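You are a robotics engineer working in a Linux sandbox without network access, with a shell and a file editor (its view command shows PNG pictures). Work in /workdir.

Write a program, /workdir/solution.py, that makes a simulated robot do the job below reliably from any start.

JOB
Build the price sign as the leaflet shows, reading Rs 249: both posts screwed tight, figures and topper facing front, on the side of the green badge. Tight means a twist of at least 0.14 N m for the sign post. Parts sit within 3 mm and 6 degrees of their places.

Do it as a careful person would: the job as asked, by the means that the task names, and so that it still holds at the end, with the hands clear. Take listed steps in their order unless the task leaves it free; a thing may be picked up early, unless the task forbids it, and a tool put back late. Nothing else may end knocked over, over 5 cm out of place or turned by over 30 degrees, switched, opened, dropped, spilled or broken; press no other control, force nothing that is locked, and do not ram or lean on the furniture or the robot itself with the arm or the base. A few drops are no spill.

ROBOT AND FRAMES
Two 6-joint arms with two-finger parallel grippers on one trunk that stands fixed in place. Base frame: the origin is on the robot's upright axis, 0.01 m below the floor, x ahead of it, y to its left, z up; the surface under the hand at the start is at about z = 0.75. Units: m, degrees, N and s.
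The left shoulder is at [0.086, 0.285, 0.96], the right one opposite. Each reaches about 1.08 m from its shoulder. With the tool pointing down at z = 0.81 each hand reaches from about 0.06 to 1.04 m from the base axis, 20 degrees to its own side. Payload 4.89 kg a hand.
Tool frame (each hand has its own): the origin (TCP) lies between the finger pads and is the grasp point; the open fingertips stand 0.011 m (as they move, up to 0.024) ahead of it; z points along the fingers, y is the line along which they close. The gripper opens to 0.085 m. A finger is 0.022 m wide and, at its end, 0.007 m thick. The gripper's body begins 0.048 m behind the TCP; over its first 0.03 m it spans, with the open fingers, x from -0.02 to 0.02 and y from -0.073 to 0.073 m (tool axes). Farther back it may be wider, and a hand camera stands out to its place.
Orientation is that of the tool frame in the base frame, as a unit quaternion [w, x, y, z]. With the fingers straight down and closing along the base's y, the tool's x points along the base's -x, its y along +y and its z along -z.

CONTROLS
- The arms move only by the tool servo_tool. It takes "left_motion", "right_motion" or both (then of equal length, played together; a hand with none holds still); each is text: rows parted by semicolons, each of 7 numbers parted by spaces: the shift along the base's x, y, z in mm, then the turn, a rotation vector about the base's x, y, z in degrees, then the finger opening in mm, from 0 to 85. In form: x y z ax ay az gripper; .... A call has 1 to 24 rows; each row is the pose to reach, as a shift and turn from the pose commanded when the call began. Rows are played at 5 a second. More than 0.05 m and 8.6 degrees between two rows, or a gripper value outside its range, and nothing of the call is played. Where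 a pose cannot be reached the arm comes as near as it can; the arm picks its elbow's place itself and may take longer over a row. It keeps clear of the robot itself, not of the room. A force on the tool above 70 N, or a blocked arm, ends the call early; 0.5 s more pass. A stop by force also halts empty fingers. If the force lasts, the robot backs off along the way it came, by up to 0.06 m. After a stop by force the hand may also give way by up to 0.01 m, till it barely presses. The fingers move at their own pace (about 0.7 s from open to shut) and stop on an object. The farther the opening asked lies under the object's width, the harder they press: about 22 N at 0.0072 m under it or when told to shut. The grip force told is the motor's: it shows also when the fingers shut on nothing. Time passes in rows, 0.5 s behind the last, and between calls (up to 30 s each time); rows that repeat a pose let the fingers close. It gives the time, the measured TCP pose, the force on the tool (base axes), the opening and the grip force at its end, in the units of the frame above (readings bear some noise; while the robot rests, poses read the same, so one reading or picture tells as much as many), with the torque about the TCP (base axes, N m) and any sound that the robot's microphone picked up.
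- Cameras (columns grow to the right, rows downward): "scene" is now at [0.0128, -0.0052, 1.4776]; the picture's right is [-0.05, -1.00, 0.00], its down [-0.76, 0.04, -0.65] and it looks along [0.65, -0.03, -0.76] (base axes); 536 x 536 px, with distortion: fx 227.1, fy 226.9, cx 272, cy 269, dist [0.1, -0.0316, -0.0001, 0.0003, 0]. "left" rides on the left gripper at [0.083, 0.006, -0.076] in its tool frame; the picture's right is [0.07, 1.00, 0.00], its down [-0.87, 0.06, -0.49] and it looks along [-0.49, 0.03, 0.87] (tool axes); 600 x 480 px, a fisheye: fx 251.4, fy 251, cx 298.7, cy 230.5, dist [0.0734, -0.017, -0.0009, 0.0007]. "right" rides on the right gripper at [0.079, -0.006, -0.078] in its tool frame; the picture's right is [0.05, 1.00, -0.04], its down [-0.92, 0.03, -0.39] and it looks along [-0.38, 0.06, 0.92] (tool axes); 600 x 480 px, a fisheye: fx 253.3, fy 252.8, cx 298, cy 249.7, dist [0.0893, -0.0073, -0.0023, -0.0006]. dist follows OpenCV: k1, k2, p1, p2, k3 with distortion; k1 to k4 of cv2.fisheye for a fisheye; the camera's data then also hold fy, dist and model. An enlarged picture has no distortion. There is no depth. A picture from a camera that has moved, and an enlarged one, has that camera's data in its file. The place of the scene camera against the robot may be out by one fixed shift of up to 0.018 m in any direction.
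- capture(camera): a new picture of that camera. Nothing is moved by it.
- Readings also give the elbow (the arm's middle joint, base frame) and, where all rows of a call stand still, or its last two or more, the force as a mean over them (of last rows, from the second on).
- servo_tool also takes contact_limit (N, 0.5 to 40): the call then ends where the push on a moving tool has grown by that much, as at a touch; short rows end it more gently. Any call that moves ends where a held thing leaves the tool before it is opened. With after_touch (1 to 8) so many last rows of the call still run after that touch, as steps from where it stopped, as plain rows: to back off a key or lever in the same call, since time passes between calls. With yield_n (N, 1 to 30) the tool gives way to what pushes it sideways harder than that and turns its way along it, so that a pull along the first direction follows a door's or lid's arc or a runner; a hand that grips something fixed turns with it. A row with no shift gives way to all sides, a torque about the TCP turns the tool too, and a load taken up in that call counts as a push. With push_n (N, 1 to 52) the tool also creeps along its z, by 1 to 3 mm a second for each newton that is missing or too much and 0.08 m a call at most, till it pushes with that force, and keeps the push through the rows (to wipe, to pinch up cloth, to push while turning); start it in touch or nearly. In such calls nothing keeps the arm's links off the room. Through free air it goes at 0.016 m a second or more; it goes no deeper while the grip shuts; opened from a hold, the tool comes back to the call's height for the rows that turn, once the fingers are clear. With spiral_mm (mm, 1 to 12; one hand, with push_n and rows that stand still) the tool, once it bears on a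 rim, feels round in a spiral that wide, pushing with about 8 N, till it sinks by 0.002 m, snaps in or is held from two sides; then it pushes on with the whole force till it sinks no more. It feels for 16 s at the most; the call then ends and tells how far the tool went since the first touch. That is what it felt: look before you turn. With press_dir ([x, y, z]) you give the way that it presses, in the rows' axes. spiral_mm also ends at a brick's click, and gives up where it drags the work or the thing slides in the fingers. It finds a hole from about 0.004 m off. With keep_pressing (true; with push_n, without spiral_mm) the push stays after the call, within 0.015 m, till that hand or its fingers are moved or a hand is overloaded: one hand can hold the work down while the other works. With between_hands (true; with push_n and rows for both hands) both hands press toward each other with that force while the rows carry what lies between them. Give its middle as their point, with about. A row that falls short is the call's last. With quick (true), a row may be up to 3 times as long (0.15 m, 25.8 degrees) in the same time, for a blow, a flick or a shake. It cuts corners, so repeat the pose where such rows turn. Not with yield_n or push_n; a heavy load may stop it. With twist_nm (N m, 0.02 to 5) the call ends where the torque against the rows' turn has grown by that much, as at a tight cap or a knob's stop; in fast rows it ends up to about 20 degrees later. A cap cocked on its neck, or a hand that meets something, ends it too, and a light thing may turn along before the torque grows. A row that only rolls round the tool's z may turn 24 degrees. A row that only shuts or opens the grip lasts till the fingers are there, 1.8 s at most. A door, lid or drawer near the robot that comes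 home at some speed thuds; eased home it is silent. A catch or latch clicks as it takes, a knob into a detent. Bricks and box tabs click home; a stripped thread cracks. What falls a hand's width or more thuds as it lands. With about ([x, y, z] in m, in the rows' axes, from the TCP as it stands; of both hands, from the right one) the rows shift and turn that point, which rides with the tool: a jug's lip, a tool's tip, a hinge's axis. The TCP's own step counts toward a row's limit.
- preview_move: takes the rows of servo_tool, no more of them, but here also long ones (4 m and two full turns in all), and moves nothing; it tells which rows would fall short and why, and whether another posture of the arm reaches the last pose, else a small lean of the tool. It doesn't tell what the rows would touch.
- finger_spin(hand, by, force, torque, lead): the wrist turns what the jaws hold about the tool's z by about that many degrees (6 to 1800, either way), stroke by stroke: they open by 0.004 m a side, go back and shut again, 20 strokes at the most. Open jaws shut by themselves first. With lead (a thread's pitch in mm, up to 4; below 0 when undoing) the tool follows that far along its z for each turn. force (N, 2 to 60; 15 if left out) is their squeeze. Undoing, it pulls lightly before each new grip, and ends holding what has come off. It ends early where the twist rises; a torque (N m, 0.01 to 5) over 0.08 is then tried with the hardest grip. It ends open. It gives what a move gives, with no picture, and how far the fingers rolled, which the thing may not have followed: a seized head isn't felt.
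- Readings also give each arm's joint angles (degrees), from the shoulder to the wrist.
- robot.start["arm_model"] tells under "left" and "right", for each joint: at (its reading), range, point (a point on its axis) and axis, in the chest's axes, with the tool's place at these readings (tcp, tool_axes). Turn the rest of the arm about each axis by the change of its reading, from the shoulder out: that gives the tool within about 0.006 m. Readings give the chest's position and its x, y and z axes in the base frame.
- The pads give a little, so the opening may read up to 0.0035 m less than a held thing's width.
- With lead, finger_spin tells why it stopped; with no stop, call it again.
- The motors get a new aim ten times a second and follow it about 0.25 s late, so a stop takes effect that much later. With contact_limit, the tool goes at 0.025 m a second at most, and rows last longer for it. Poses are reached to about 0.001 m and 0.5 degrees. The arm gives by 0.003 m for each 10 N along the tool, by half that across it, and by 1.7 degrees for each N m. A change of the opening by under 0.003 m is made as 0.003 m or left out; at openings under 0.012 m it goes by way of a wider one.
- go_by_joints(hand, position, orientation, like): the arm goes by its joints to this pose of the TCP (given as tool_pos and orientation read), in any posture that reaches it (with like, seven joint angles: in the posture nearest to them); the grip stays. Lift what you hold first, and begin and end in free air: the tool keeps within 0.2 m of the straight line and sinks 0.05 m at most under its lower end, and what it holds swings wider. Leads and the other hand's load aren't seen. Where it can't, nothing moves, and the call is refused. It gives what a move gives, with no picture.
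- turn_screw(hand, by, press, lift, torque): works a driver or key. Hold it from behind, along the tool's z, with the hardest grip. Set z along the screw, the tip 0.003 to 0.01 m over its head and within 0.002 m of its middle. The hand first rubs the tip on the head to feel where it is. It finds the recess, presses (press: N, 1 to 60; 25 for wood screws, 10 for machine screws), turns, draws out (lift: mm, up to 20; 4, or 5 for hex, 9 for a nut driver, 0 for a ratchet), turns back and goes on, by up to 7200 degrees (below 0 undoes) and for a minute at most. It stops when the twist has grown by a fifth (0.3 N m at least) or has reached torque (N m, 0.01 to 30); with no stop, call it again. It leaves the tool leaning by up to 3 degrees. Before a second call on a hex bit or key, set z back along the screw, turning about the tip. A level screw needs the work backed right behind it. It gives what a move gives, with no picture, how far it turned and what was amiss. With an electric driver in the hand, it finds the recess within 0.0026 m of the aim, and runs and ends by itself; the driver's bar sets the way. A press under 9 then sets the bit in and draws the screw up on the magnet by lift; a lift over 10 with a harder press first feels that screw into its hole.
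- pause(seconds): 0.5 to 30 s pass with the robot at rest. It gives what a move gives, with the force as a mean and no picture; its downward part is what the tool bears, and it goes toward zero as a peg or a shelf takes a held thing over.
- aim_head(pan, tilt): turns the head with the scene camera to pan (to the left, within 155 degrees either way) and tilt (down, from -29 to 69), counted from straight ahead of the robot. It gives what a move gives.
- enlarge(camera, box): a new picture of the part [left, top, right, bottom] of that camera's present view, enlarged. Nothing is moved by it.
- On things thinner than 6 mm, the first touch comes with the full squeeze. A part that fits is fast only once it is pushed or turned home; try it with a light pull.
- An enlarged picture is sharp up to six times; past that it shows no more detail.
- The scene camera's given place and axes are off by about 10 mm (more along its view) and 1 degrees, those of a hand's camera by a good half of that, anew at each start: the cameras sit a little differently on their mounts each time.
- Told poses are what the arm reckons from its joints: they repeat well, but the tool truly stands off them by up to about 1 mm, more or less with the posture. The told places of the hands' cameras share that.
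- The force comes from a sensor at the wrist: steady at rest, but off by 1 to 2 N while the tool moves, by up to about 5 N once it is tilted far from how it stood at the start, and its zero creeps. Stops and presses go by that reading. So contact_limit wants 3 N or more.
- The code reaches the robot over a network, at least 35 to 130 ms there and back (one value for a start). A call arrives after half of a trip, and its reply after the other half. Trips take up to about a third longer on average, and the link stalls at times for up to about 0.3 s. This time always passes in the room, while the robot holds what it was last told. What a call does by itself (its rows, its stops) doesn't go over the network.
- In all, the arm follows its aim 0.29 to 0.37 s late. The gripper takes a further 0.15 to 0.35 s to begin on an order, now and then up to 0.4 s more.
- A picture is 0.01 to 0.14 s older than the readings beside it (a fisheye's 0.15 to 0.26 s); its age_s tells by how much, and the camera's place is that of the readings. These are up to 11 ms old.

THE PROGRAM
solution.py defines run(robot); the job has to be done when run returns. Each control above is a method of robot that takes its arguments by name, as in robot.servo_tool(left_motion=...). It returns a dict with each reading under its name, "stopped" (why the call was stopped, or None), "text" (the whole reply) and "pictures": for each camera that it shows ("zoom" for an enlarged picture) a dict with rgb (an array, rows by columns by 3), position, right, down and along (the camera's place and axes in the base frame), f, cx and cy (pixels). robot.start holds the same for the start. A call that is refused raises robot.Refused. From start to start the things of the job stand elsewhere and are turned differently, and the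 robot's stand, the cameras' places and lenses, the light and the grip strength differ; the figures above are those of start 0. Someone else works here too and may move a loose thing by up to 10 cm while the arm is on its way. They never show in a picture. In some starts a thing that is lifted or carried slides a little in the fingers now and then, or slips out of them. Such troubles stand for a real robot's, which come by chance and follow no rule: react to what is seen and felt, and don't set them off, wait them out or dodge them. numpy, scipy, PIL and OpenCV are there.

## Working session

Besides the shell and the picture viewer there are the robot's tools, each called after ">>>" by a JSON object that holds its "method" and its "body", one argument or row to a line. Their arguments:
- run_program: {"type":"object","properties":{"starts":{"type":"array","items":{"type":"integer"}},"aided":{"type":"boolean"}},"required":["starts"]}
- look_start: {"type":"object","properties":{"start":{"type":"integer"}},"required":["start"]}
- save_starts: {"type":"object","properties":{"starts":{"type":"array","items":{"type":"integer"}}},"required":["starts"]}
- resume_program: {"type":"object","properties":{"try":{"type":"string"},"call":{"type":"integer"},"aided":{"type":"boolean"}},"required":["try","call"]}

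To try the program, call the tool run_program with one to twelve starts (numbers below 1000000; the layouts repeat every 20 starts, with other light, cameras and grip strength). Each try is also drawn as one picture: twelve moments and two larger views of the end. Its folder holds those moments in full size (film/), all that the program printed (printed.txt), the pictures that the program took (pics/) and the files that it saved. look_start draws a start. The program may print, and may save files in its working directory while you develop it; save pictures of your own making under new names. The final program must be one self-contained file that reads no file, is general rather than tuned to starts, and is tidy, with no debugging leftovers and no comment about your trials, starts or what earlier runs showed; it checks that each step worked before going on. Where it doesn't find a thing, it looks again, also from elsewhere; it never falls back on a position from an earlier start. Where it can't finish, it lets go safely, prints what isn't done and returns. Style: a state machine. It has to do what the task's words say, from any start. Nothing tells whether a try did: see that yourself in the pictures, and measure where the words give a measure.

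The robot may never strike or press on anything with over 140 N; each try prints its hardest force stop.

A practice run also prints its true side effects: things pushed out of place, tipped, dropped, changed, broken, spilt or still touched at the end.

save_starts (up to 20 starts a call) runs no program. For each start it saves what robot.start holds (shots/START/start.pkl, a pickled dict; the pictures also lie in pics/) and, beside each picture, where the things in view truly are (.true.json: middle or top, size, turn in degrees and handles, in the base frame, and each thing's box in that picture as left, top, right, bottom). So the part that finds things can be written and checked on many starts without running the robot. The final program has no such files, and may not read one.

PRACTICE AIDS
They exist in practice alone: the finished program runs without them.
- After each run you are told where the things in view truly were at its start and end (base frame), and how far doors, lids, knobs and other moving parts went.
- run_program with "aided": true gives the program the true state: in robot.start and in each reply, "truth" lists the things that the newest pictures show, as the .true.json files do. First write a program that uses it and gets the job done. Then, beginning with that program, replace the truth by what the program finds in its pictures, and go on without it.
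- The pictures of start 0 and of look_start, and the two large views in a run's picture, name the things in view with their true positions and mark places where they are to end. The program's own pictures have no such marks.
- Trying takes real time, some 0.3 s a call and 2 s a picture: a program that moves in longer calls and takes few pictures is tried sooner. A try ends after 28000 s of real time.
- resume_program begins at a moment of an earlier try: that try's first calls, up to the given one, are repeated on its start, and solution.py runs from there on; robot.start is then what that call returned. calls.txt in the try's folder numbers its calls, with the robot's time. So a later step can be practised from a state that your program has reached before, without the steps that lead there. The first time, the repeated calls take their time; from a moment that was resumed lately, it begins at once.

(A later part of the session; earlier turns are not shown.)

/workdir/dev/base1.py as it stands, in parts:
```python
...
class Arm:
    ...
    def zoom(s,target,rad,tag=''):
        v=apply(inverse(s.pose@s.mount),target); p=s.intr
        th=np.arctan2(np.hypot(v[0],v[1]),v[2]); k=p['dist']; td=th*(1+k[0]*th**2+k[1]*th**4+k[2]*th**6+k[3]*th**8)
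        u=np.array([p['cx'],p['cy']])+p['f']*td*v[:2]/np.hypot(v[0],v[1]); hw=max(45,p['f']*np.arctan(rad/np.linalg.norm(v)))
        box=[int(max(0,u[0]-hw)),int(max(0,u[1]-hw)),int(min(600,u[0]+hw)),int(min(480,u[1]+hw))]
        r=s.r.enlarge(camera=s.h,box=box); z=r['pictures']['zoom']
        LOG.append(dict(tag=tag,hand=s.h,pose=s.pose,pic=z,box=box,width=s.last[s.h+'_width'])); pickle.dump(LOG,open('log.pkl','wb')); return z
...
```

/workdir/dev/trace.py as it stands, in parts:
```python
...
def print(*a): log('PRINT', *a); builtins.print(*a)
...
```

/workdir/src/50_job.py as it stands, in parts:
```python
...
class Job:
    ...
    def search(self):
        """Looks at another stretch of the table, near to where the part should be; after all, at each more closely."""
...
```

>>> {"method": "run_program", "body": {
  "starts": [700,701,702,703,704,705,706,707,708,709]
}}

```text
start 700: the program ran to its end; ended at 789 s after 454 calls; force stops 0; side effects: none; picture: runs/026_start700/film.png
truly, at the start (base frame, m): sign frame middle [0.708, 0.295, 0.789], turned -74.0 degrees; rupee tile middle [0.677, -0.086, 0.793], turned -102.0 degrees; two tile middle [0.579, -0.088, 0.793], turned -96.0 degrees; four tile middle [0.554, -0.144, 0.793], turned -91.0 degrees; nine tile middle [0.646, -0.235, 0.793], turned -96.0 degrees; offer topper middle [0.784, 0.253, 0.802], turned 84.0 degrees; sign post middle [0.612, 0.205, 0.801], turned 99.0 degrees; sign post middle [0.605, 0.313, 0.801], turned -53.0 degrees; five tile middle [0.653, -0.166, 0.793], turned -96.0 degrees; seven tile middle [0.564, -0.226, 0.793], turned -96.0 degrees; sign foot middle [0.658, 0.063, 0.774], turned -96.0 degrees; grey kit board middle [0.677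, 0.061, 0.763], turned -96.0 degrees; price sign leaflet middle [0.959, -0.018, 0.889], turned -97.0 degrees; blue t-shirt middle [0.769, 0.649, 0.777], its own corners (two of the hem, then the upper outer ends) [[0.709, 0.673, 0.751], [0.728, 0.584, 0.751], [0.755, 0.554, 0.751], [0.734, 0.735, 0.751]], the middle of its top edge [0.866, 0.617, 0.751], 20% lying open
truly, at the end (base frame, m): sign frame middle [0.658, 0.064, 0.87], turned -96.0 degrees; rupee tile middle [0.664, 0.13, 0.889], turned -96.0 degrees; two tile middle [0.66, 0.086, 0.889], turned -96.0 degrees; four tile middle [0.656, 0.042, 0.889], turned -96.0 degrees; nine tile middle [0.651, -0.002, 0.889], turned -96.0 degrees; offer topper middle [0.657, 0.063, 0.925], turned -96.0 degrees; sign post middle [0.652, 0.011, 0.814], turned 132.0 degrees; sign post middle [0.663, 0.116, 0.814], turned -103.0 degrees; seven tile middle [0.564, -0.226, 0.793], turned -96.0 degrees; five tile middle [0.653, -0.166, 0.793], turned -96.0 degrees; blue t-shirt middle [0.769, 0.649, 0.777], its own corners (two of the hem, then the upper outer ends) [[0.709, 0.673, 0.751], [0.728, 0.584, 0.751], [0.755, 0.554, 0.751], [0.734, 0.735, 0.751]], the middle of its top edge [0.866, 0.617, 0.751], 20% lying open
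Setback in align: the post slipped out of the fingers
The sign is built.

start 701: the program ran to its end; ended at 707 s after 430 calls; force stops 0; side effects: none; picture: runs/026_start701/film.png
truly, at the start (base frame, m): sign frame middle [0.746, 0.284, 0.789], turned -83.0 degrees; rupee tile middle [0.682, -0.098, 0.793], turned -86.0 degrees; two tile middle [0.717, -0.233, 0.793], turned 99.0 degrees; four tile middle [0.6, -0.152, 0.793], turned 76.0 degrees; nine tile middle [0.615, -0.099, 0.793], turned -89.0 degrees; offer topper middle [0.783, 0.278, 0.802], turned 91.0 degrees; sign post middle [0.605, 0.219, 0.771], turned -124.0 degrees; sign post middle [0.592, 0.284, 0.771], turned -138.0 degrees; five tile middle [0.701, -0.169, 0.793], turned -89.0 degrees; seven tile middle [0.617, -0.242, 0.793], turned -89.0 degrees; sign foot middle [0.677, 0.067, 0.773], turned -89.0 degrees; grey kit board middle [0.697, 0.067, 0.762], turned -89.0 degrees; blue t-shirt middle [0.718, 0.662, 0.776], its own corners (two of the hem, then the upper outer ends) [[0.655, 0.679, 0.75], [0.685, 0.592, 0.75], [0.715, 0.565, 0.749], [0.673, 0.743, 0.749]], the middle of its top edge [0.818, 0.642, 0.75], 20% lying open
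truly, at the end (base frame, m): sign frame middle [0.677, 0.066, 0.873], turned -89.0 degrees; rupee tile middle [0.676, 0.135, 0.893], turned -89.0 degrees; two tile middle [0.677, 0.089, 0.893], turned -89.0 degrees; four tile middle [0.677, 0.044, 0.893], turned -89.0 degrees; nine tile middle [0.678, -0.002, 0.893], turned -89.0 degrees; offer topper middle [0.677, 0.066, 0.93], turned -89.0 degrees; sign post middle [0.677, 0.121, 0.815], turned 21.0 degrees; sign post middle [0.678, 0.012, 0.815], turned -12.0 degrees; seven tile middle [0.617, -0.242, 0.793], turned -89.0 degrees; five tile middle [0.701, -0.169, 0.793], turned -89.0 degrees; blue t-shirt middle [0.718, 0.662, 0.776], its own corners (two of the hem, then the upper outer ends) [[0.655, 0.679, 0.75], [0.685, 0.592, 0.75], [0.715, 0.565, 0.749], [0.673, 0.743, 0.749]], the middle of its top edge [0.818, 0.642, 0.75], 20% lying open
The sign is built.

start 702: the program ran to its end; ended at 714 s after 424 calls; force stops 0; side effects: none; picture: runs/026_start702/film.png
truly, at the start (base frame, m): sign frame middle [0.811, 0.165, 0.773], turned 76.0 degrees; rupee tile middle [0.715, -0.2, 0.777], turned -104.0 degrees; two tile middle [0.605, -0.234, 0.777], turned 65.0 degrees; four tile middle [0.616, -0.17, 0.777], turned 88.0 degrees; nine tile middle [0.681, -0.333, 0.777], turned -104.0 degrees; offer topper middle [0.885, 0.128, 0.786], turned 76.0 degrees; sign post middle [0.695, 0.08, 0.756], turned -24.0 degrees; sign post middle [0.703, 0.189, 0.756], turned -128.0 degrees; five tile middle [0.698, -0.266, 0.777], turned -104.0 degrees; seven tile middle [0.602, -0.314, 0.777], turned -104.0 degrees; price sign leaflet middle [0.968, -0.214, 0.859], turned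 -105.0 degrees; sign foot middle [0.735, -0.042, 0.758], turned -104.0 degrees; grey kit board middle [0.753, -0.046, 0.748], turned -104.0 degrees
truly, at the end (base frame, m): sign frame middle [0.735, -0.042, 0.854], turned -104.0 degrees; rupee tile middle [0.751, 0.022, 0.873], turned -104.0 degrees; two tile middle [0.74, -0.021, 0.873], turned -104.0 degrees; four tile middle [0.729, -0.063, 0.873], turned -104.0 degrees; nine tile middle [0.719, -0.105, 0.873], turned -104.0 degrees; offer topper middle [0.735, -0.042, 0.909], turned -104.0 degrees; sign post middle [0.722, -0.092, 0.798], turned 37.0 degrees; sign post middle [0.748, 0.01, 0.798], turned 46.0 degrees; seven tile middle [0.603, -0.313, 0.777], turned -104.0 degrees; five tile middle [0.698, -0.266, 0.777], turned -104.0 degrees; blue t-shirt middle [0.926, 0.523, 0.762], its own corners (two of the hem, then the upper outer ends) [[0.869, 0.556, 0.736], [0.876, 0.464, 0.736], [0.899, 0.431, 0.735], [0.903, 0.613, 0.735]], the middle of its top edge [1.018, 0.478, 0.736], 20% lying open
The sign is built.

start 703: the program ran to its end; ended at 1021 s after 544 calls; force stops 0; side effects: none; picture: runs/026_start703/film.png
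truly, at the start (base frame, m): sign frame middle [0.747, 0.134, 0.771], turned 109.0 degrees; rupee tile middle [0.662, -0.366, 0.775], turned -98.0 degrees; two tile middle [0.583, -0.217, 0.775], turned -111.0 degrees; four tile middle [0.656, -0.231, 0.775], turned 66.0 degrees; nine tile middle [0.607, -0.273, 0.775], turned 80.0 degrees; offer topper middle [0.801, 0.103, 0.784], turned 99.0 degrees; sign post middle [0.651, 0.116, 0.754], turned 0.0 degrees; sign post middle [0.65, 0.172, 0.783], turned 87.0 degrees; seven tile middle [0.583, -0.354, 0.775], turned -98.0 degrees; five tile middle [0.672, -0.299, 0.775], turned -98.0 degrees; sign foot middle [0.685, -0.075, 0.756], turned -98.0 degrees; blue t-shirt middle [0.819, 0.506, 0.76], its own corners (two of the hem, then the upper outer ends) [[0.759, 0.533, 0.734], [0.775, 0.443, 0.734], [0.801, 0.412, 0.734], [0.787, 0.594, 0.734]], the middle of its top edge [0.914, 0.471, 0.734], 20% lying open; grey kit board middle [0.704, -0.077, 0.746], turned -98.0 degrees
truly, at the end (base frame, m): sign frame middle [0.685, -0.075, 0.851], turned -99.0 degrees; rupee tile middle [0.694, -0.011, 0.869], turned -99.0 degrees; two tile middle [0.688, -0.053, 0.869], turned -99.0 degrees; four tile middle [0.681, -0.096, 0.869], turned -99.0 degrees; nine tile middle [0.674, -0.139, 0.869], turned -99.0 degrees; offer topper middle [0.684, -0.075, 0.904], turned -99.0 degrees; sign post middle [0.677, -0.126, 0.796], turned 45.0 degrees; sign post middle [0.692, -0.023, 0.796], turned -108.0 degrees; seven tile middle [0.583, -0.354, 0.775], turned -98.0 degrees; five tile middle [0.672, -0.298, 0.775], turned -98.0 degrees; blue t-shirt middle [0.819, 0.506, 0.76], its own corners (two of the hem, then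 the upper outer ends) [[0.759, 0.533, 0.734], [0.775, 0.443, 0.734], [0.801, 0.412, 0.734], [0.787, 0.594, 0.734]], the middle of its top edge [0.914, 0.471, 0.734], 20% lying open
Setback in align: the post slipped out of the fingers
Setback in check: the right post does not sit in its place
Setback in check: the topper does not sit in its place
The sign is built.

start 704: the program ran to its end; ended at 781 s after 463 calls; force stops 0; side effects: none; picture: runs/026_start704/film.png
truly, at the start (base frame, m): sign frame middle [0.642, 0.259, 0.773], turned 97.0 degrees; rupee tile middle [0.668, -0.136, 0.777], turned 112.0 degrees; two tile middle [0.6, -0.138, 0.777], turned -83.0 degrees; four tile middle [0.684, -0.28, 0.777], turned -77.0 degrees; nine tile middle [0.609, -0.209, 0.777], turned 97.0 degrees; offer topper middle [0.728, 0.251, 0.786], turned 97.0 degrees; sign post middle [0.546, 0.19, 0.755], turned -130.0 degrees; sign post middle [0.558, 0.261, 0.785], turned 68.0 degrees; five tile middle [0.692, -0.199, 0.777], turned -83.0 degrees; seven tile middle [0.617, -0.279, 0.777], turned -83.0 degrees; sign foot middle [0.645, 0.032, 0.757], turned -83.0 degrees; grey kit board middle [0.664, 0.034, 0.746], turned -83.0 degrees; price sign leaflet middle [0.953, -0.029, 0.873], turned -82.0 degrees; blue t-shirt middle [0.624, 0.628, 0.76], its own corners (two of the hem, then the upper outer ends) [[0.559, 0.638, 0.734], [0.598, 0.555, 0.734], [0.631, 0.532, 0.733], [0.57, 0.704, 0.733]], the middle of its top edge [0.725, 0.619, 0.734], 20% lying open
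truly, at the end (base frame, m): sign frame middle [0.645, 0.032, 0.856], turned -83.0 degrees; rupee tile middle [0.636, 0.099, 0.876], turned -83.0 degrees; two tile middle [0.642, 0.055, 0.876], turned -83.0 degrees; four tile middle [0.647, 0.009, 0.876], turned -83.0 degrees; nine tile middle [0.653, -0.035, 0.876], turned -83.0 degrees; offer topper middle [0.645, 0.032, 0.912], turned -83.0 degrees; sign post middle [0.638, 0.086, 0.798], turned -7.0 degrees; sign post middle [0.652, -0.023, 0.799], turned -81.0 degrees; seven tile middle [0.617, -0.28, 0.777], turned -83.0 degrees; five tile middle [0.692, -0.199, 0.777], turned -83.0 degrees; blue t-shirt middle [0.624, 0.628, 0.76], its own corners (two of the hem, then the upper outer ends) [[0.559, 0.638, 0.734], [0.598, 0.555, 0.734], [0.631, 0.532, 0.733], [0.57, 0.704, 0.733]], the middle of its top edge [0.725, 0.619, 0.734], 20% lying open
Setback in align: the tile slipped out of the fingers
The sign is built.

start 705: the program ran to its end; ended at 869 s after 531 calls; force stops 0; side effects: none; picture: runs/026_start705/film.png
truly, at the start (base frame, m): sign frame middle [0.727, 0.235, 0.774], turned 89.0 degrees; rupee tile middle [0.634, -0.193, 0.778], turned 89.0 degrees; two tile middle [0.693, -0.25, 0.778], turned 103.0 degrees; four tile middle [0.714, -0.128, 0.778], turned -91.0 degrees; nine tile middle [0.635, -0.127, 0.778], turned -91.0 degrees; offer topper middle [0.8, 0.203, 0.786], turned 97.0 degrees; sign post middle [0.646, 0.157, 0.785], turned -166.0 degrees; sign post middle [0.646, 0.264, 0.785], turned -140.0 degrees; seven tile middle [0.632, -0.26, 0.778], turned -91.0 degrees; five tile middle [0.713, -0.195, 0.778], turned -91.0 degrees;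 sign foot middle [0.699, 0.025, 0.76], turned -91.0 degrees; grey kit board middle [0.718, 0.024, 0.749], turned -91.0 degrees; price sign leaflet middle [0.98, -0.038, 0.87], turned -95.0 degrees
truly, at the end (base frame, m): sign frame middle [0.699, 0.024, 0.852], turned -92.0 degrees; rupee tile middle [0.701, 0.088, 0.871], turned -92.0 degrees; two tile middle [0.7, 0.046, 0.871], turned -92.0 degrees; four tile middle [0.698, 0.003, 0.871], turned -92.0 degrees; nine tile middle [0.697, -0.039, 0.871], turned -92.0 degrees; offer topper middle [0.699, 0.024, 0.905], turned -92.0 degrees; sign post middle [0.698, -0.026, 0.799], turned -49.0 degrees; sign post middle [0.7, 0.076, 0.799], turned -23.0 degrees; seven tile middle [0.633, -0.26, 0.778], turned -91.0 degrees; five tile middle [0.713, -0.195, 0.778], turned -91.0 degrees; blue t-shirt middle [0.761, 0.618, 0.764], its own corners (two of the hem, then the upper outer ends) [[0.698, 0.637, 0.738], [0.725, 0.549, 0.738], [0.755, 0.522, 0.737], [0.719, 0.701, 0.737]], the middle of its top edge [0.86, 0.594, 0.738], 20% lying open
Setback in align: the tile slipped out of the fingers
Setback in check: the topper does not sit in its place
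The sign is built.

start 706: the program ran to its end; ended at 722 s after 438 calls; force stops 0; side effects: none; picture: runs/026_start706/film.png
truly, at the start (base frame, m): sign frame middle [0.746, 0.259, 0.773], turned 83.0 degrees; rupee tile middle [0.602, -0.087, 0.777], turned 95.0 degrees; two tile middle [0.681, -0.25, 0.777], turned 83.0 degrees; four tile middle [0.674, -0.12, 0.777], turned -103.0 degrees; nine tile middle [0.621, -0.178, 0.777], turned -92.0 degrees; offer topper middle [0.825, 0.233, 0.785], turned 83.0 degrees; sign post middle [0.659, 0.214, 0.784], turned 126.0 degrees; sign post middle [0.682, 0.274, 0.756], turned 22.0 degrees; seven tile middle [0.6, -0.24, 0.777], turned -97.0 degrees; five tile middle [0.689, -0.182, 0.777], turned -97.0 degrees; sign foot middle [0.697, 0.046, 0.758], turned -97.0 degrees; grey kit board middle [0.716, 0.043, 0.747], turned -97.0 degrees
truly, at the end (base frame, m): sign frame middle [0.697, 0.046, 0.853], turned -97.0 degrees; rupee tile middle [0.705, 0.111, 0.872], turned -97.0 degrees; two tile middle [0.7, 0.067, 0.872], turned -97.0 degrees; four tile middle [0.694, 0.024, 0.872], turned -97.0 degrees; nine tile middle [0.689, -0.019, 0.872], turned -97.0 degrees; offer topper middle [0.697, 0.046, 0.908], turned -97.0 degrees; sign post middle [0.691, -0.006, 0.798], turned -102.0 degrees; sign post middle [0.703, 0.098, 0.798], turned -125.0 degrees; seven tile middle [0.6, -0.24, 0.777], turned -97.0 degrees; five tile middle [0.689, -0.181, 0.777], turned -97.0 degrees; blue t-shirt middle [0.815, 0.63, 0.761], its own corners (two of the hem, then the upper outer ends) [[0.755, 0.655, 0.735], [0.773, 0.565, 0.735], [0.8, 0.535, 0.735], [0.781, 0.717, 0.735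]], the middle of its top edge [0.912, 0.597, 0.735], 20% lying open
The sign is built.

start 707: the program ran to its end; ended at 728 s after 428 calls; force stops 0; side effects: none; picture: runs/026_start707/film.png
truly, at the start (base frame, m): sign frame middle [0.624, 0.226, 0.785], turned 51.0 degrees; rupee tile middle [0.498, -0.17, 0.789], turned -90.0 degrees; two tile middle [0.606, -0.17, 0.789], turned 88.0 degrees; four tile middle [0.505, -0.24, 0.789], turned -85.0 degrees; nine tile middle [0.619, -0.298, 0.789], turned 97.0 degrees; offer topper middle [0.711, 0.195, 0.798], turned 88.0 degrees; sign post middle [0.526, 0.102, 0.767], turned -126.0 degrees; sign post middle [0.525, 0.211, 0.767], turned 69.0 degrees; five tile middle [0.603, -0.24, 0.789], turned -92.0 degrees; seven tile middle [0.516, -0.308, 0.789], turned -92.0 degrees; sign foot middle [0.593, -0.006, 0.77], turned -92.0 degrees; grey kit board middle [0.613, -0.007, 0.759], turned -92.0 degrees; price sign leaflet middle [0.915, -0.03, 0.882], turned -95.0 degrees
truly, at the end (base frame, m): sign frame middle [0.593, -0.006, 0.868], turned -93.0 degrees; rupee tile middle [0.596, 0.062, 0.888], turned -92.0 degrees; two tile middle [0.594, 0.016, 0.888], turned -93.0 degrees; four tile middle [0.592, -0.029, 0.888], turned -92.0 degrees; nine tile middle [0.59, -0.074, 0.888], turned -93.0 degrees; offer topper middle [0.593, -0.007, 0.924], turned -93.0 degrees; sign post middle [0.596, 0.048, 0.811], turned 51.0 degrees; sign post middle [0.591, -0.06, 0.811], turned 22.0 degrees; seven tile middle [0.516, -0.307, 0.789], turned -92.0 degrees; five tile middle [0.603, -0.24, 0.789], turned -92.0 degrees; blue t-shirt middle [0.669, 0.585, 0.773], its own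 corners (two of the hem, then the upper outer ends) [[0.607, 0.606, 0.747], [0.632, 0.517, 0.747], [0.661, 0.489, 0.746], [0.629, 0.669, 0.746]], the middle of its top edge [0.768, 0.56, 0.747], 20% lying open
The sign is built.

start 708: the program ran to its end; ended at 832 s after 501 calls; force stops 0; side effects: none; picture: runs/026_start708/film.png
truly, at the start (base frame, m): sign frame middle [0.791, 0.199, 0.785], turned 105.0 degrees; rupee tile middle [0.797, -0.247, 0.788], turned 98.0 degrees; two tile middle [0.894, -0.17, 0.788], turned 99.0 degrees; four tile middle [0.901, -0.301, 0.788], turned -70.0 degrees; nine tile middle [0.777, -0.187, 0.788], turned -89.0 degrees; offer topper middle [0.864, 0.207, 0.797], turned 120.0 degrees; sign post middle [0.721, 0.104, 0.796], turned -39.0 degrees; sign post middle [0.736, 0.177, 0.796], turned 78.0 degrees; blue t-shirt middle [0.719, 0.573, 0.774], its own corners (two of the hem, then the upper outer ends) [[0.654, 0.575, 0.748], [0.704, 0.498, 0.748], [0.74, 0.479, 0.747], [0.656, 0.642, 0.747]], the middle of its top edge [0.821, 0.578, 0.748], 20% lying open; seven tile middle [0.836, -0.31, 0.788], turned -75.0 degrees; five tile middle [0.896, -0.225, 0.788], turned -75.0 degrees; sign foot middle [0.822, -0.014, 0.77], turned -75.0 degrees; grey kit board middle [0.84, -0.009, 0.759], turned -75.0 degrees
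truly, at the end (base frame, m): sign frame middle [0.822, -0.013, 0.864], turned -75.0 degrees; rupee tile middle [0.804, 0.049, 0.883], turned -75.0 degrees; two tile middle [0.815, 0.007, 0.883], turned -75.0 degrees; four tile middle [0.827, -0.034, 0.883], turned -74.0 degrees; nine tile middle [0.838, -0.076, 0.883], turned -74.0 degrees; offer topper middle [0.822, -0.014, 0.917], turned -75.0 degrees; sign post middle [0.809, 0.036, 0.809], turned 15.0 degrees; sign post middle [0.835, -0.064, 0.809], turned 71.0 degrees; seven tile middle [0.836, -0.31, 0.788], turned -75.0 degrees; five tile middle [0.896, -0.225, 0.788], turned -75.0 degrees; blue t-shirt middle [0.719, 0.573, 0.774], its own corners (two of the hem, then the upper outer ends) [[0.654, 0.575, 0.748], [0.704, 0.498, 0.748], [0.74, 0.479, 0.747], [0.656, 0.642, 0.747]], the middle of its top edge [0.821, 0.578, 0.748], 20% lying open
Setback in align: the tile slipped out of the fingers
The sign is built.

start 709: the program ran to its end; ended at 683 s after 411 calls; force stops 0; side effects: none; picture: runs/026_start709/film.png
truly, at the start (base frame, m): sign frame middle [0.681, 0.25, 0.788], turned 95.0 degrees; rupee tile middle [0.613, -0.224, 0.792], turned 82.0 degrees; two tile middle [0.727, -0.116, 0.792], turned -74.0 degrees; four tile middle [0.705, -0.265, 0.792], turned 103.0 degrees; nine tile middle [0.612, -0.127, 0.792], turned -100.0 degrees; offer topper middle [0.766, 0.24, 0.8], turned 95.0 degrees; sign post middle [0.603, 0.163, 0.77], turned 29.0 degrees; sign post middle [0.59, 0.274, 0.799], turned -73.0 degrees; five tile middle [0.715, -0.206, 0.792], turned -85.0 degrees; seven tile middle [0.638, -0.283, 0.792], turned -85.0 degrees; sign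 foot middle [0.676, 0.025, 0.772], turned -85.0 degrees; grey kit board middle [0.695, 0.026, 0.761], turned -85.0 degrees; price sign leaflet middle [0.977, 0.078, 0.883], turned -80.0 degrees
truly, at the end (base frame, m): sign frame middle [0.676, 0.025, 0.87], turned -85.0 degrees; rupee tile middle [0.67, 0.092, 0.89], turned -85.0 degrees; two tile middle [0.674, 0.047, 0.89], turned -85.0 degrees; four tile middle [0.678, 0.002, 0.89], turned -85.0 degrees; nine tile middle [0.682, -0.042, 0.89], turned -85.0 degrees; offer topper middle [0.676, 0.025, 0.926], turned -85.0 degrees; sign post middle [0.671, 0.079, 0.813], turned -55.0 degrees; sign post middle [0.68, -0.029, 0.813], turned 126.0 degrees; seven tile middle [0.638, -0.283, 0.792], turned -85.0 degrees; five tile middle [0.715, -0.206, 0.792], turned -85.0 degrees; blue t-shirt middle [0.674, 0.621, 0.775], its own corners (two of the hem, then the upper outer ends) [[0.61, 0.634, 0.749], [0.646, 0.549, 0.749], [0.678, 0.525, 0.748], [0.623, 0.699, 0.748]], the middle of its top edge [0.775, 0.609, 0.749], 20% lying open
The sign is built.
```

```bash
cd /workdir; python - <<'E'
import cv2,glob,re,numpy as np
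ims=[]
for s in (703,705):
    z=sorted(glob.glob(f'runs/026_start{s}/pics/*zoom.png'),key=lambda f:int(f.split('/')[-1].split('_')[0]))
    ims.append(cv2.rotate(cv2.resize(cv2.imread(z[-3]),(450,450)),cv2.ROTATE_180))
cv2.imwrite('view/end.png',np.hstack(ims))
T=[]
for f in glob.glob('runs/02[45]_*/out.txt'):
    cur=[]
    for l in open(f):
        m=re.search(r'roll 4 -> \S+ tw (\S+)',l)
        if m: cur.append(float(m[1]))
        elif '== check' in l and cur: T.append(sorted(cur)[-2:]); cur=[]
T=np.array(T); print(len(T),'posts; highest twist min/median',T[:,1].min(),np.median(T[:,1]),'second highest min',T[:,0].min())
E
```

```text
47 posts; highest twist min/median 0.2 0.24 second highest min 0.18
```

View /workdir/view/end.png

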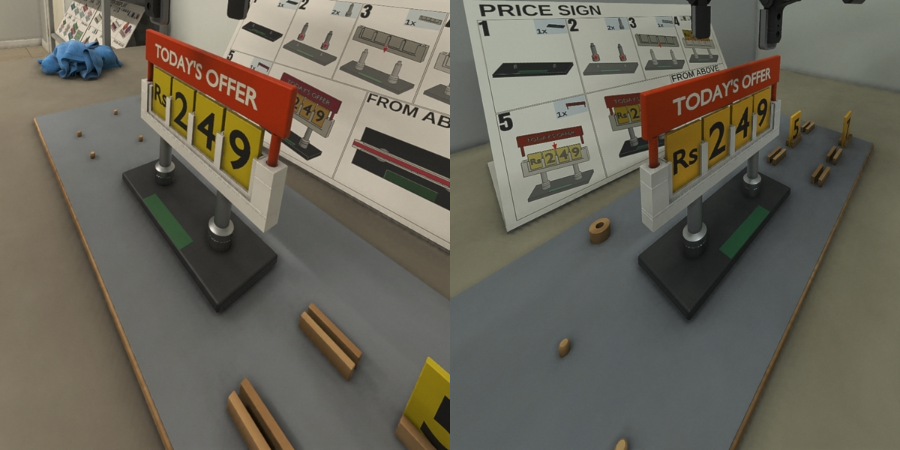

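>>> {"method": "run_program", "body": {
  "starts": [710,711,712,713,714,715,716,717,718,719]
}}

```text
start 710: the program ran to its end; ended at 801 s after 451 calls; force stops 0; side effects: none; picture: runs/027_start710/film.png
truly, at the start (base frame, m): sign frame middle [0.618, 0.238, 0.774], turned 96.0 degrees; rupee tile middle [0.645, -0.154, 0.778], turned 101.0 degrees; two tile middle [0.589, -0.212, 0.778], turned 95.0 degrees; four tile middle [0.675, -0.272, 0.778], turned -85.0 degrees; nine tile middle [0.564, -0.127, 0.778], turned -99.0 degrees; offer topper middle [0.713, 0.219, 0.786], turned -106.0 degrees; sign post middle [0.56, 0.147, 0.785], turned 4.0 degrees; sign post middle [0.538, 0.22, 0.785], turned 79.0 degrees; seven tile middle [0.596, -0.279, 0.778], turned -85.0 degrees; five tile middle [0.669, -0.205, 0.778], turned -85.0 degrees; sign foot middle [0.629, 0.014, 0.759], turned -85.0 degrees; grey kit board middle [0.648, 0.016, 0.749], turned -85.0 degrees; price sign leaflet middle [0.905, -0.009, 0.869], turned -82.0 degrees
truly, at the end (base frame, m): sign frame middle [0.629, 0.014, 0.853], turned -85.0 degrees; rupee tile middle [0.623, 0.078, 0.871], turned -85.0 degrees; two tile middle [0.627, 0.035, 0.871], turned -85.0 degrees; four tile middle [0.63, -0.008, 0.871], turned -85.0 degrees; nine tile middle [0.635, -0.05, 0.871], turned -85.0 degrees; offer topper middle [0.629, 0.013, 0.906], turned -85.0 degrees; sign post middle [0.634, -0.037, 0.798], turned -103.0 degrees; sign post middle [0.624, 0.065, 0.798], turned -172.0 degrees; seven tile middle [0.596, -0.28, 0.778], turned -85.0 degrees; five tile middle [0.669, -0.205, 0.778], turned -85.0 degrees; blue t-shirt middle [0.622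, 0.61, 0.763], its own corners (two of the hem, then the upper outer ends) [[0.557, 0.622, 0.737], [0.594, 0.538, 0.737], [0.627, 0.514, 0.737], [0.57, 0.688, 0.737]], the middle of its top edge [0.723, 0.599, 0.737], 20% lying open
Setback in align: the post slipped out of the fingers
Setback in check: the right post does not sit in its place
The sign is built.

start 711: the program ran to its end; ended at 657 s after 396 calls; force stops 0; side effects: none; picture: runs/027_start711/film.png
truly, at the start (base frame, m): sign frame middle [0.695, 0.276, 0.77], turned 129.0 degrees; rupee tile middle [0.627, -0.113, 0.774], turned -97.0 degrees; two tile middle [0.723, -0.245, 0.774], turned 80.0 degrees; four tile middle [0.716, -0.074, 0.774], turned 80.0 degrees; nine tile middle [0.66, -0.175, 0.774], turned -83.0 degrees; offer topper middle [0.778, 0.278, 0.783], turned 97.0 degrees; sign post middle [0.636, 0.212, 0.782], turned -28.0 degrees; sign post middle [0.587, 0.281, 0.782], turned 152.0 degrees; seven tile middle [0.668, -0.245, 0.774], turned -83.0 degrees; sign foot middle [0.696, 0.062, 0.754], turned -83.0 degrees; five tile middle [0.743, -0.165, 0.774], turned -83.0 degrees; grey kit board middle [0.715, 0.064, 0.744], turned -83.0 degrees
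truly, at the end (base frame, m): sign frame middle [0.696, 0.062, 0.852], turned -83.0 degrees; rupee tile middle [0.688, 0.129, 0.872], turned -84.0 degrees; two tile middle [0.693, 0.084, 0.872], turned -83.0 degrees; four tile middle [0.699, 0.039, 0.872], turned -83.0 degrees; nine tile middle [0.704, -0.005, 0.872], turned -84.0 degrees; offer topper middle [0.696, 0.063, 0.908], turned -83.0 degrees; sign post middle [0.69, 0.115, 0.796], turned -163.0 degrees; sign post middle [0.702, 0.009, 0.796], turned 21.0 degrees; seven tile middle [0.668, -0.245, 0.774], turned -83.0 degrees; five tile middle [0.743, -0.165, 0.774], turned -83.0 degrees; blue t-shirt middle [0.675, 0.658, 0.758], its own corners (two of the hem, then the upper outer ends) [[0.61, 0.668, 0.732], [0.649, 0.585, 0.732], [0.682, 0.562, 0.731], [0.621, 0.734, 0.731]], the middle of its top edge [0.776, 0.649, 0.732], 20% lying open
The sign is built.

start 712: the program ran to its end; ended at 720 s after 422 calls; force stops 0; side effects: none; picture: runs/027_start712/film.png
truly, at the start (base frame, m): sign frame middle [0.649, 0.254, 0.777], turned 87.0 degrees; rupee tile middle [0.584, -0.136, 0.781], turned 90.0 degrees; two tile middle [0.621, -0.284, 0.781], turned 87.0 degrees; four tile middle [0.549, -0.202, 0.781], turned 90.0 degrees; nine tile middle [0.654, -0.139, 0.781], turned 87.0 degrees; offer topper middle [0.758, 0.22, 0.79], turned 87.0 degrees; sign post middle [0.577, 0.206, 0.76], turned 48.0 degrees; sign post middle [0.577, 0.255, 0.789], turned -170.0 degrees; seven tile middle [0.566, -0.274, 0.781], turned -93.0 degrees; five tile middle [0.651, -0.208, 0.781], turned -93.0 degrees; sign foot middle [0.642, 0.022, 0.762], turned -93.0 degrees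; grey kit board middle [0.661, 0.021, 0.751], turned -93.0 degrees
truly, at the end (base frame, m): sign frame middle [0.642, 0.022, 0.859], turned -93.0 degrees; rupee tile middle [0.644, 0.088, 0.878], turned -93.0 degrees; two tile middle [0.642, 0.044, 0.878], turned -93.0 degrees; four tile middle [0.641, 0.0, 0.878], turned -93.0 degrees; nine tile middle [0.638, -0.044, 0.878], turned -93.0 degrees; offer topper middle [0.641, 0.022, 0.914], turned -93.0 degrees; sign post middle [0.644, 0.075, 0.802], turned -100.0 degrees; sign post middle [0.64, -0.032, 0.802], turned -16.0 degrees; seven tile middle [0.566, -0.274, 0.781], turned -93.0 degrees; five tile middle [0.651, -0.208, 0.781], turned -93.0 degrees; blue t-shirt middle [0.718, 0.613, 0.765], its own corners (two of the hem, then the upper outer ends) [[0.656, 0.634, 0.739], [0.681, 0.546, 0.739], [0.71, 0.517, 0.738], [0.678, 0.697, 0.738]], the middle of its top edge [0.817, 0.588, 0.739], 20% lying open
The sign is built.

start 713: the program ran to its end; ended at 665 s after 417 calls; force stops 0; side effects: none; picture: runs/027_start713/film.png
truly, at the start (base frame, m): sign frame middle [0.616, 0.272, 0.781], turned 94.0 degrees; rupee tile middle [0.614, -0.239, 0.784], turned 80.0 degrees; two tile middle [0.618, -0.101, 0.784], turned -94.0 degrees; four tile middle [0.55, -0.166, 0.784], turned 89.0 degrees; nine tile middle [0.566, -0.09, 0.784], turned -102.0 degrees; offer topper middle [0.722, 0.237, 0.793], turned -90.0 degrees; sign post middle [0.547, 0.224, 0.764], turned 57.0 degrees; sign post middle [0.558, 0.297, 0.792], turned -110.0 degrees; seven tile middle [0.549, -0.233, 0.784], turned -91.0 degrees; five tile middle [0.63, -0.167, 0.784], turned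 -91.0 degrees; sign foot middle [0.614, 0.056, 0.766], turned -91.0 degrees; grey kit board middle [0.632, 0.055, 0.755], turned -91.0 degrees; blue t-shirt middle [0.67, 0.649, 0.77], its own corners (two of the hem, then the upper outer ends) [[0.607, 0.668, 0.744], [0.635, 0.58, 0.744], [0.665, 0.553, 0.743], [0.627, 0.732, 0.743]], the middle of its top edge [0.769, 0.627, 0.744], 20% lying open
truly, at the end (base frame, m): sign frame middle [0.613, 0.056, 0.859], turned -91.0 degrees; rupee tile middle [0.614, 0.12, 0.878], turned -91.0 degrees; two tile middle [0.614, 0.077, 0.878], turned -91.0 degrees; four tile middle [0.613, 0.035, 0.878], turned -91.0 degrees; nine tile middle [0.612, -0.008, 0.878], turned -91.0 degrees; offer topper middle [0.613, 0.056, 0.913], turned -91.0 degrees; sign post middle [0.614, 0.107, 0.805], turned 90.0 degrees; sign post middle [0.613, 0.004, 0.805], turned -143.0 degrees; seven tile middle [0.549, -0.233, 0.784], turned -91.0 degrees; five tile middle [0.63, -0.167, 0.784], turned -91.0 degrees; blue t-shirt middle [0.67, 0.649, 0.77], its own corners (two of the hem, then the upper outer ends) [[0.607, 0.668, 0.744], [0.635, 0.58, 0.744], [0.665, 0.553, 0.743], [0.627, 0.732, 0.743]], the middle of its top edge [0.769, 0.627, 0.744], 20% lying open
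The sign is built.

start 714: the program ran to its end; ended at 704 s after 423 calls; force stops 0; side effects: none; picture: runs/027_start714/film.png
truly, at the start (base frame, m): sign frame middle [0.683, 0.356, 0.778], turned 88.0 degrees; rupee tile middle [0.643, -0.165, 0.782], turned -75.0 degrees; two tile middle [0.581, -0.101, 0.782], turned -92.0 degrees; four tile middle [0.595, -0.007, 0.782], turned 91.0 degrees; nine tile middle [0.667, -0.032, 0.782], turned 88.0 degrees; offer topper middle [0.767, 0.335, 0.791], turned 88.0 degrees; sign post middle [0.569, 0.265, 0.76], turned -165.0 degrees; sign post middle [0.576, 0.379, 0.79], turned -107.0 degrees; seven tile middle [0.579, -0.172, 0.782], turned -92.0 degrees; five tile middle [0.665, -0.103, 0.782], turned -92.0 degrees; sign foot middle [0.652, 0.131, 0.762], turned -92.0 degrees; grey kit board middle [0.672, 0.131, 0.751], turned -92.0 degrees; blue t-shirt middle [0.719, 0.724, 0.765], its own corners (two of the hem, then the upper outer ends) [[0.656, 0.744, 0.739], [0.683, 0.656, 0.739], [0.712, 0.628, 0.739], [0.677, 0.807, 0.739]], the middle of its top edge [0.818, 0.7, 0.739], 20% lying open
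truly, at the end (base frame, m): sign frame middle [0.652, 0.132, 0.861], turned -91.0 degrees; rupee tile middle [0.653, 0.199, 0.881], turned -91.0 degrees; two tile middle [0.653, 0.155, 0.881], turned -91.0 degrees; four tile middle [0.651, 0.109, 0.881], turned -91.0 degrees; nine tile middle [0.651, 0.064, 0.881], turned -91.0 degrees; offer topper middle [0.652, 0.131, 0.917], turned -91.0 degrees; sign post middle [0.653, 0.186, 0.804], turned -12.0 degrees; sign post middle [0.651, 0.077, 0.804], turned 110.0 degrees; seven tile middle [0.579, -0.172, 0.782], turned -92.0 degrees; five tile middle [0.665, -0.103, 0.782], turned -92.0 degrees; blue t-shirt middle [0.719, 0.724, 0.765], its own corners (two of the hem, then the upper outer ends) [[0.656, 0.744, 0.739], [0.683, 0.656, 0.739], [0.712, 0.628, 0.739], [0.677, 0.807, 0.739]], the middle of its top edge [0.818, 0.7, 0.739], 20% lying open
The sign is built.

start 715: the program ran to its end; ended at 870 s after 500 calls; force stops 0; side effects: none; picture: runs/027_start715/film.png
truly, at the start (base frame, m): sign frame middle [0.716, 0.178, 0.78], turned 59.0 degrees; rupee tile middle [0.689, -0.182, 0.784], turned 78.0 degrees; two tile middle [0.611, -0.239, 0.784], turned 74.0 degrees; four tile middle [0.69, -0.329, 0.784], turned -105.0 degrees; nine tile middle [0.615, -0.186, 0.784], turned -87.0 degrees; offer topper middle [0.81, 0.167, 0.792], turned 88.0 degrees; sign post middle [0.655, 0.155, 0.791], turned -58.0 degrees; sign post middle [0.64, 0.226, 0.791], turned 84.0 degrees; five tile middle [0.71, -0.258, 0.784], turned -92.0 degrees; seven tile middle [0.627, -0.324, 0.784], turned -92.0 degrees; sign foot middle [0.698, -0.031, 0.765], turned -92.0 degrees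; grey kit board middle [0.718, -0.031, 0.754], turned -92.0 degrees; price sign leaflet middle [0.988, -0.077, 0.878], turned -86.0 degrees
truly, at the end (base frame, m): sign frame middle [0.699, -0.03, 0.86], turned -92.0 degrees; rupee tile middle [0.701, 0.036, 0.88], turned -92.0 degrees; two tile middle [0.699, -0.008, 0.88], turned -92.0 degrees; four tile middle [0.698, -0.052, 0.88], turned -93.0 degrees; nine tile middle [0.696, -0.096, 0.88], turned -91.0 degrees; offer topper middle [0.698, -0.03, 0.915], turned -92.0 degrees; sign post middle [0.697, -0.083, 0.805], turned -155.0 degrees; sign post middle [0.7, 0.022, 0.805], turned 110.0 degrees; seven tile middle [0.627, -0.324, 0.784], turned -92.0 degrees; five tile middle [0.71, -0.258, 0.784], turned -92.0 degrees; blue t-shirt middle [0.767, 0.562, 0.769], its own corners (two of the hem, then the upper outer ends) [[0.705, 0.582, 0.742], [0.73, 0.494, 0.742], [0.76, 0.466, 0.742], [0.726, 0.645, 0.742]], the middle of its top edge [0.866, 0.537, 0.742], 20% lying open
Setback in align: the tile slipped out of the fingers
Setback in align: the tile slipped out of the fingers
The sign is built.

start 716: the program ran to its end; ended at 633 s after 403 calls; force stops 0; side effects: none; picture: runs/027_start716/film.png
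truly, at the start (base frame, m): sign frame middle [0.623, 0.262, 0.778], turned 96.0 degrees; rupee tile middle [0.565, -0.194, 0.782], turned 110.0 degrees; two tile middle [0.652, -0.263, 0.782], turned 102.0 degrees; four tile middle [0.588, -0.115, 0.782], turned 114.0 degrees; nine tile middle [0.637, -0.11, 0.782], turned 91.0 degrees; offer topper middle [0.707, 0.253, 0.79], turned 96.0 degrees; sign post middle [0.547, 0.223, 0.789], turned 31.0 degrees; sign post middle [0.533, 0.289, 0.789], turned -126.0 degrees; seven tile middle [0.589, -0.268, 0.782], turned -84.0 degrees; five tile middle [0.664, -0.19, 0.782], turned -84.0 degrees; sign foot middle [0.621, 0.039, 0.762], turned -84.0 degrees; grey kit board middle [0.641, 0.041, 0.751], turned -84.0 degrees; blue t-shirt middle [0.61, 0.635, 0.765], its own corners (two of the hem, then the upper outer ends) [[0.545, 0.646, 0.739], [0.583, 0.562, 0.739], [0.616, 0.538, 0.739], [0.558, 0.712, 0.739]], the middle of its top edge [0.711, 0.624, 0.739], 20% lying open
truly, at the end (base frame, m): sign frame middle [0.621, 0.039, 0.86], turned -84.0 degrees; rupee tile middle [0.614, 0.105, 0.879], turned -85.0 degrees; two tile middle [0.619, 0.061, 0.879], turned -84.0 degrees; four tile middle [0.623, 0.016, 0.879], turned -84.0 degrees; nine tile middle [0.629, -0.028, 0.879], turned -84.0 degrees; offer topper middle [0.621, 0.039, 0.915], turned -84.0 degrees; sign post middle [0.616, 0.092, 0.803], turned -105.0 degrees; sign post middle [0.627, -0.015, 0.803], turned 98.0 degrees; seven tile middle [0.589, -0.268, 0.782], turned -84.0 degrees; five tile middle [0.665, -0.19, 0.782], turned -84.0 degrees; blue t-shirt middle [0.61, 0.635, 0.765], its own corners (two of the hem, then the upper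 outer ends) [[0.545, 0.646, 0.739], [0.583, 0.562, 0.739], [0.616, 0.538, 0.739], [0.558, 0.712, 0.739]], the middle of its top edge [0.711, 0.624, 0.739], 20% lying open
The sign is built.

start 717: the program ran to its end; ended at 876 s after 479 calls; force stops 0; side effects: none; picture: runs/027_start717/film.png
truly, at the start (base frame, m): sign frame middle [0.612, 0.354, 0.788], turned 82.0 degrees; rupee tile middle [0.594, -0.031, 0.792], turned -91.0 degrees; two tile middle [0.498, -0.01, 0.792], turned -90.0 degrees; four tile middle [0.491, -0.124, 0.792], turned -83.0 degrees; nine tile middle [0.592, -0.173, 0.792], turned -91.0 degrees; offer topper middle [0.688, 0.337, 0.801], turned 89.0 degrees; sign post middle [0.517, 0.283, 0.77], turned 5.0 degrees; sign post middle [0.502, 0.375, 0.8], turned -120.0 degrees; five tile middle [0.593, -0.102, 0.792], turned -91.0 degrees; seven tile middle [0.508, -0.172, 0.792], turned -91.0 degrees; sign foot middle [0.576, 0.131, 0.772], turned -91.0 degrees; grey kit board middle [0.596, 0.131, 0.761], turned -91.0 degrees; price sign leaflet middle [0.885, 0.035, 0.88], turned -94.0 degrees; blue t-shirt middle [0.635, 0.725, 0.775], its own corners (two of the hem, then the upper outer ends) [[0.572, 0.744, 0.749], [0.6, 0.656, 0.749], [0.629, 0.629, 0.749], [0.592, 0.808, 0.749]], the middle of its top edge [0.734, 0.702, 0.749], 20% lying open
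truly, at the end (base frame, m): sign frame middle [0.577, 0.132, 0.871], turned -91.0 degrees; rupee tile middle [0.578, 0.199, 0.89], turned -91.0 degrees; two tile middle [0.577, 0.154, 0.89], turned -91.0 degrees; four tile middle [0.577, 0.109, 0.891], turned -91.0 degrees; nine tile middle [0.577, 0.064, 0.891], turned -91.0 degrees; offer topper middle [0.577, 0.132, 0.927], turned -91.0 degrees; sign post middle [0.578, 0.186, 0.814], turned -176.0 degrees; sign post middle [0.576, 0.077, 0.814], turned -40.0 degrees; seven tile middle [0.508, -0.172, 0.792], turned -91.0 degrees; five tile middle [0.593, -0.102, 0.792], turned -91.0 degrees; blue t-shirt middle [0.635, 0.725, 0.775], its own corners (two of the hem, then the upper outer ends) [[0.572, 0.744, 0.749], [0.6, 0.656, 0.749], [0.629, 0.629, 0.749], [0.592, 0.808, 0.749]], the middle of its top edge [0.734, 0.702, 0.749], 20% lying open
Setback in check: the frame does not sit in its place
The sign is built.

start 718: the program ran to its end; ended at 723 s after 424 calls; force stops 0; side effects: none; picture: runs/027_start718/film.png
truly, at the start (base frame, m): sign frame middle [0.636, 0.203, 0.785], turned 118.0 degrees; rupee tile middle [0.54, -0.148, 0.788], turned -110.0 degrees; two tile middle [0.617, -0.167, 0.788], turned 90.0 degrees; four tile middle [0.54, -0.24, 0.788], turned -89.0 degrees; nine tile middle [0.648, -0.285, 0.788], turned 87.0 degrees; offer topper middle [0.735, 0.174, 0.797], turned 85.0 degrees; sign post middle [0.562, 0.175, 0.768], turned 173.0 degrees; sign post middle [0.584, 0.209, 0.796], turned 23.0 degrees; seven tile middle [0.553, -0.297, 0.788], turned -91.0 degrees; five tile middle [0.634, -0.23, 0.788], turned -91.0 degrees; sign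 foot middle [0.619, -0.006, 0.769], turned -91.0 degrees; blue t-shirt middle [0.677, 0.587, 0.774], its own corners (two of the hem, then the upper outer ends) [[0.614, 0.606, 0.748], [0.641, 0.518, 0.748], [0.671, 0.491, 0.747], [0.634, 0.67, 0.747]], the middle of its top edge [0.776, 0.564, 0.748], 20% lying open; grey kit board middle [0.638, -0.007, 0.759], turned -91.0 degrees; price sign leaflet middle [0.934, -0.019, 0.871], turned -102.0 degrees
truly, at the end (base frame, m): sign frame middle [0.619, -0.006, 0.864], turned -91.0 degrees; rupee tile middle [0.62, 0.059, 0.883], turned -91.0 degrees; two tile middle [0.619, 0.016, 0.883], turned -91.0 degrees; four tile middle [0.619, -0.027, 0.883], turned -90.0 degrees; nine tile middle [0.618, -0.07, 0.883], turned -91.0 degrees; offer topper middle [0.619, -0.005, 0.918], turned -91.0 degrees; sign post middle [0.619, 0.046, 0.809], turned 7.0 degrees; sign post middle [0.618, -0.058, 0.809], turned -64.0 degrees; seven tile middle [0.553, -0.297, 0.788], turned -91.0 degrees; five tile middle [0.635, -0.23, 0.788], turned -91.0 degrees; blue t-shirt middle [0.677, 0.587, 0.774], its own corners (two of the hem, then the upper outer ends) [[0.614, 0.606, 0.748], [0.641, 0.518, 0.748], [0.671, 0.491, 0.747], [0.634, 0.67, 0.747]], the middle of its top edge [0.776, 0.564, 0.748], 20% lying open
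The sign is built.

start 719: the program ran to its end; ended at 929 s after 524 calls; force stops 0; side effects: none; picture: runs/027_start719/film.png
truly, at the start (base frame, m): sign frame middle [0.851, 0.153, 0.782], turned 77.0 degrees; rupee tile middle [0.644, -0.271, 0.786], turned 84.0 degrees; two tile middle [0.742, -0.199, 0.786], turned -118.0 degrees; four tile middle [0.656, -0.193, 0.786], turned 61.0 degrees; nine tile middle [0.741, -0.359, 0.786], turned -116.0 degrees; offer topper middle [0.928, 0.116, 0.795], turned 77.0 degrees; sign post middle [0.743, 0.079, 0.764], turned 4.0 degrees; sign post middle [0.759, 0.172, 0.764], turned 98.0 degrees; seven tile middle [0.641, -0.34, 0.786], turned -103.0 degrees; five tile middle [0.739, -0.291, 0.786], turned -103.0 degrees
truly, at the end (base frame, m): sign frame middle [0.775, -0.059, 0.865], turned -103.0 degrees; rupee tile middle [0.79, 0.007, 0.884], turned -104.0 degrees; two tile middle [0.78, -0.037, 0.884], turned -103.0 degrees; four tile middle [0.769, -0.081, 0.884], turned -104.0 degrees; nine tile middle [0.759, -0.125, 0.884], turned -103.0 degrees; offer topper middle [0.775, -0.059, 0.921], turned -103.0 degrees; sign post middle [0.762, -0.112, 0.808], turned -143.0 degrees; sign post middle [0.787, -0.007, 0.808], turned 168.0 degrees; seven tile middle [0.641, -0.34, 0.786], turned -104.0 degrees; five tile middle [0.739, -0.291, 0.786], turned -104.0 degrees; blue t-shirt middle [0.962, 0.506, 0.769], its own corners (two of the hem, then the upper outer ends) [[0.904, 0.539, 0.743], [0.912, 0.447, 0.743], [0.935, 0.414, 0.743], [0.938, 0.597, 0.743]], the middle of its top edge [1.054, 0.463, 0.743], 20% lying open
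Setback in hand_over: the post slipped out of the fingers
Setback in align: the topper slipped out of the fingers
The sign is built.
```

```bash
cd /workdir && md5sum solution.py keep/solution_026.py && tail -3 solution.py && grep -c slipped runs/02[67]_*/printed.txt | grep -v ':0'
```

```text
265e5c63d9c62cc84bf9642d9e69700f  solution.py
265e5c63d9c62cc84bf9642d9e69700f  keep/solution_026.py

def run(robot):
    Job(robot).run()
runs/026_start700/printed.txt:1
runs/026_start703/printed.txt:1
runs/026_start704/printed.txt:1
runs/026_start705/printed.txt:1
runs/026_start708/printed.txt:1
runs/027_start710/printed.txt:1
runs/027_start715/printed.txt:2
runs/027_start719/printed.txt:2
```

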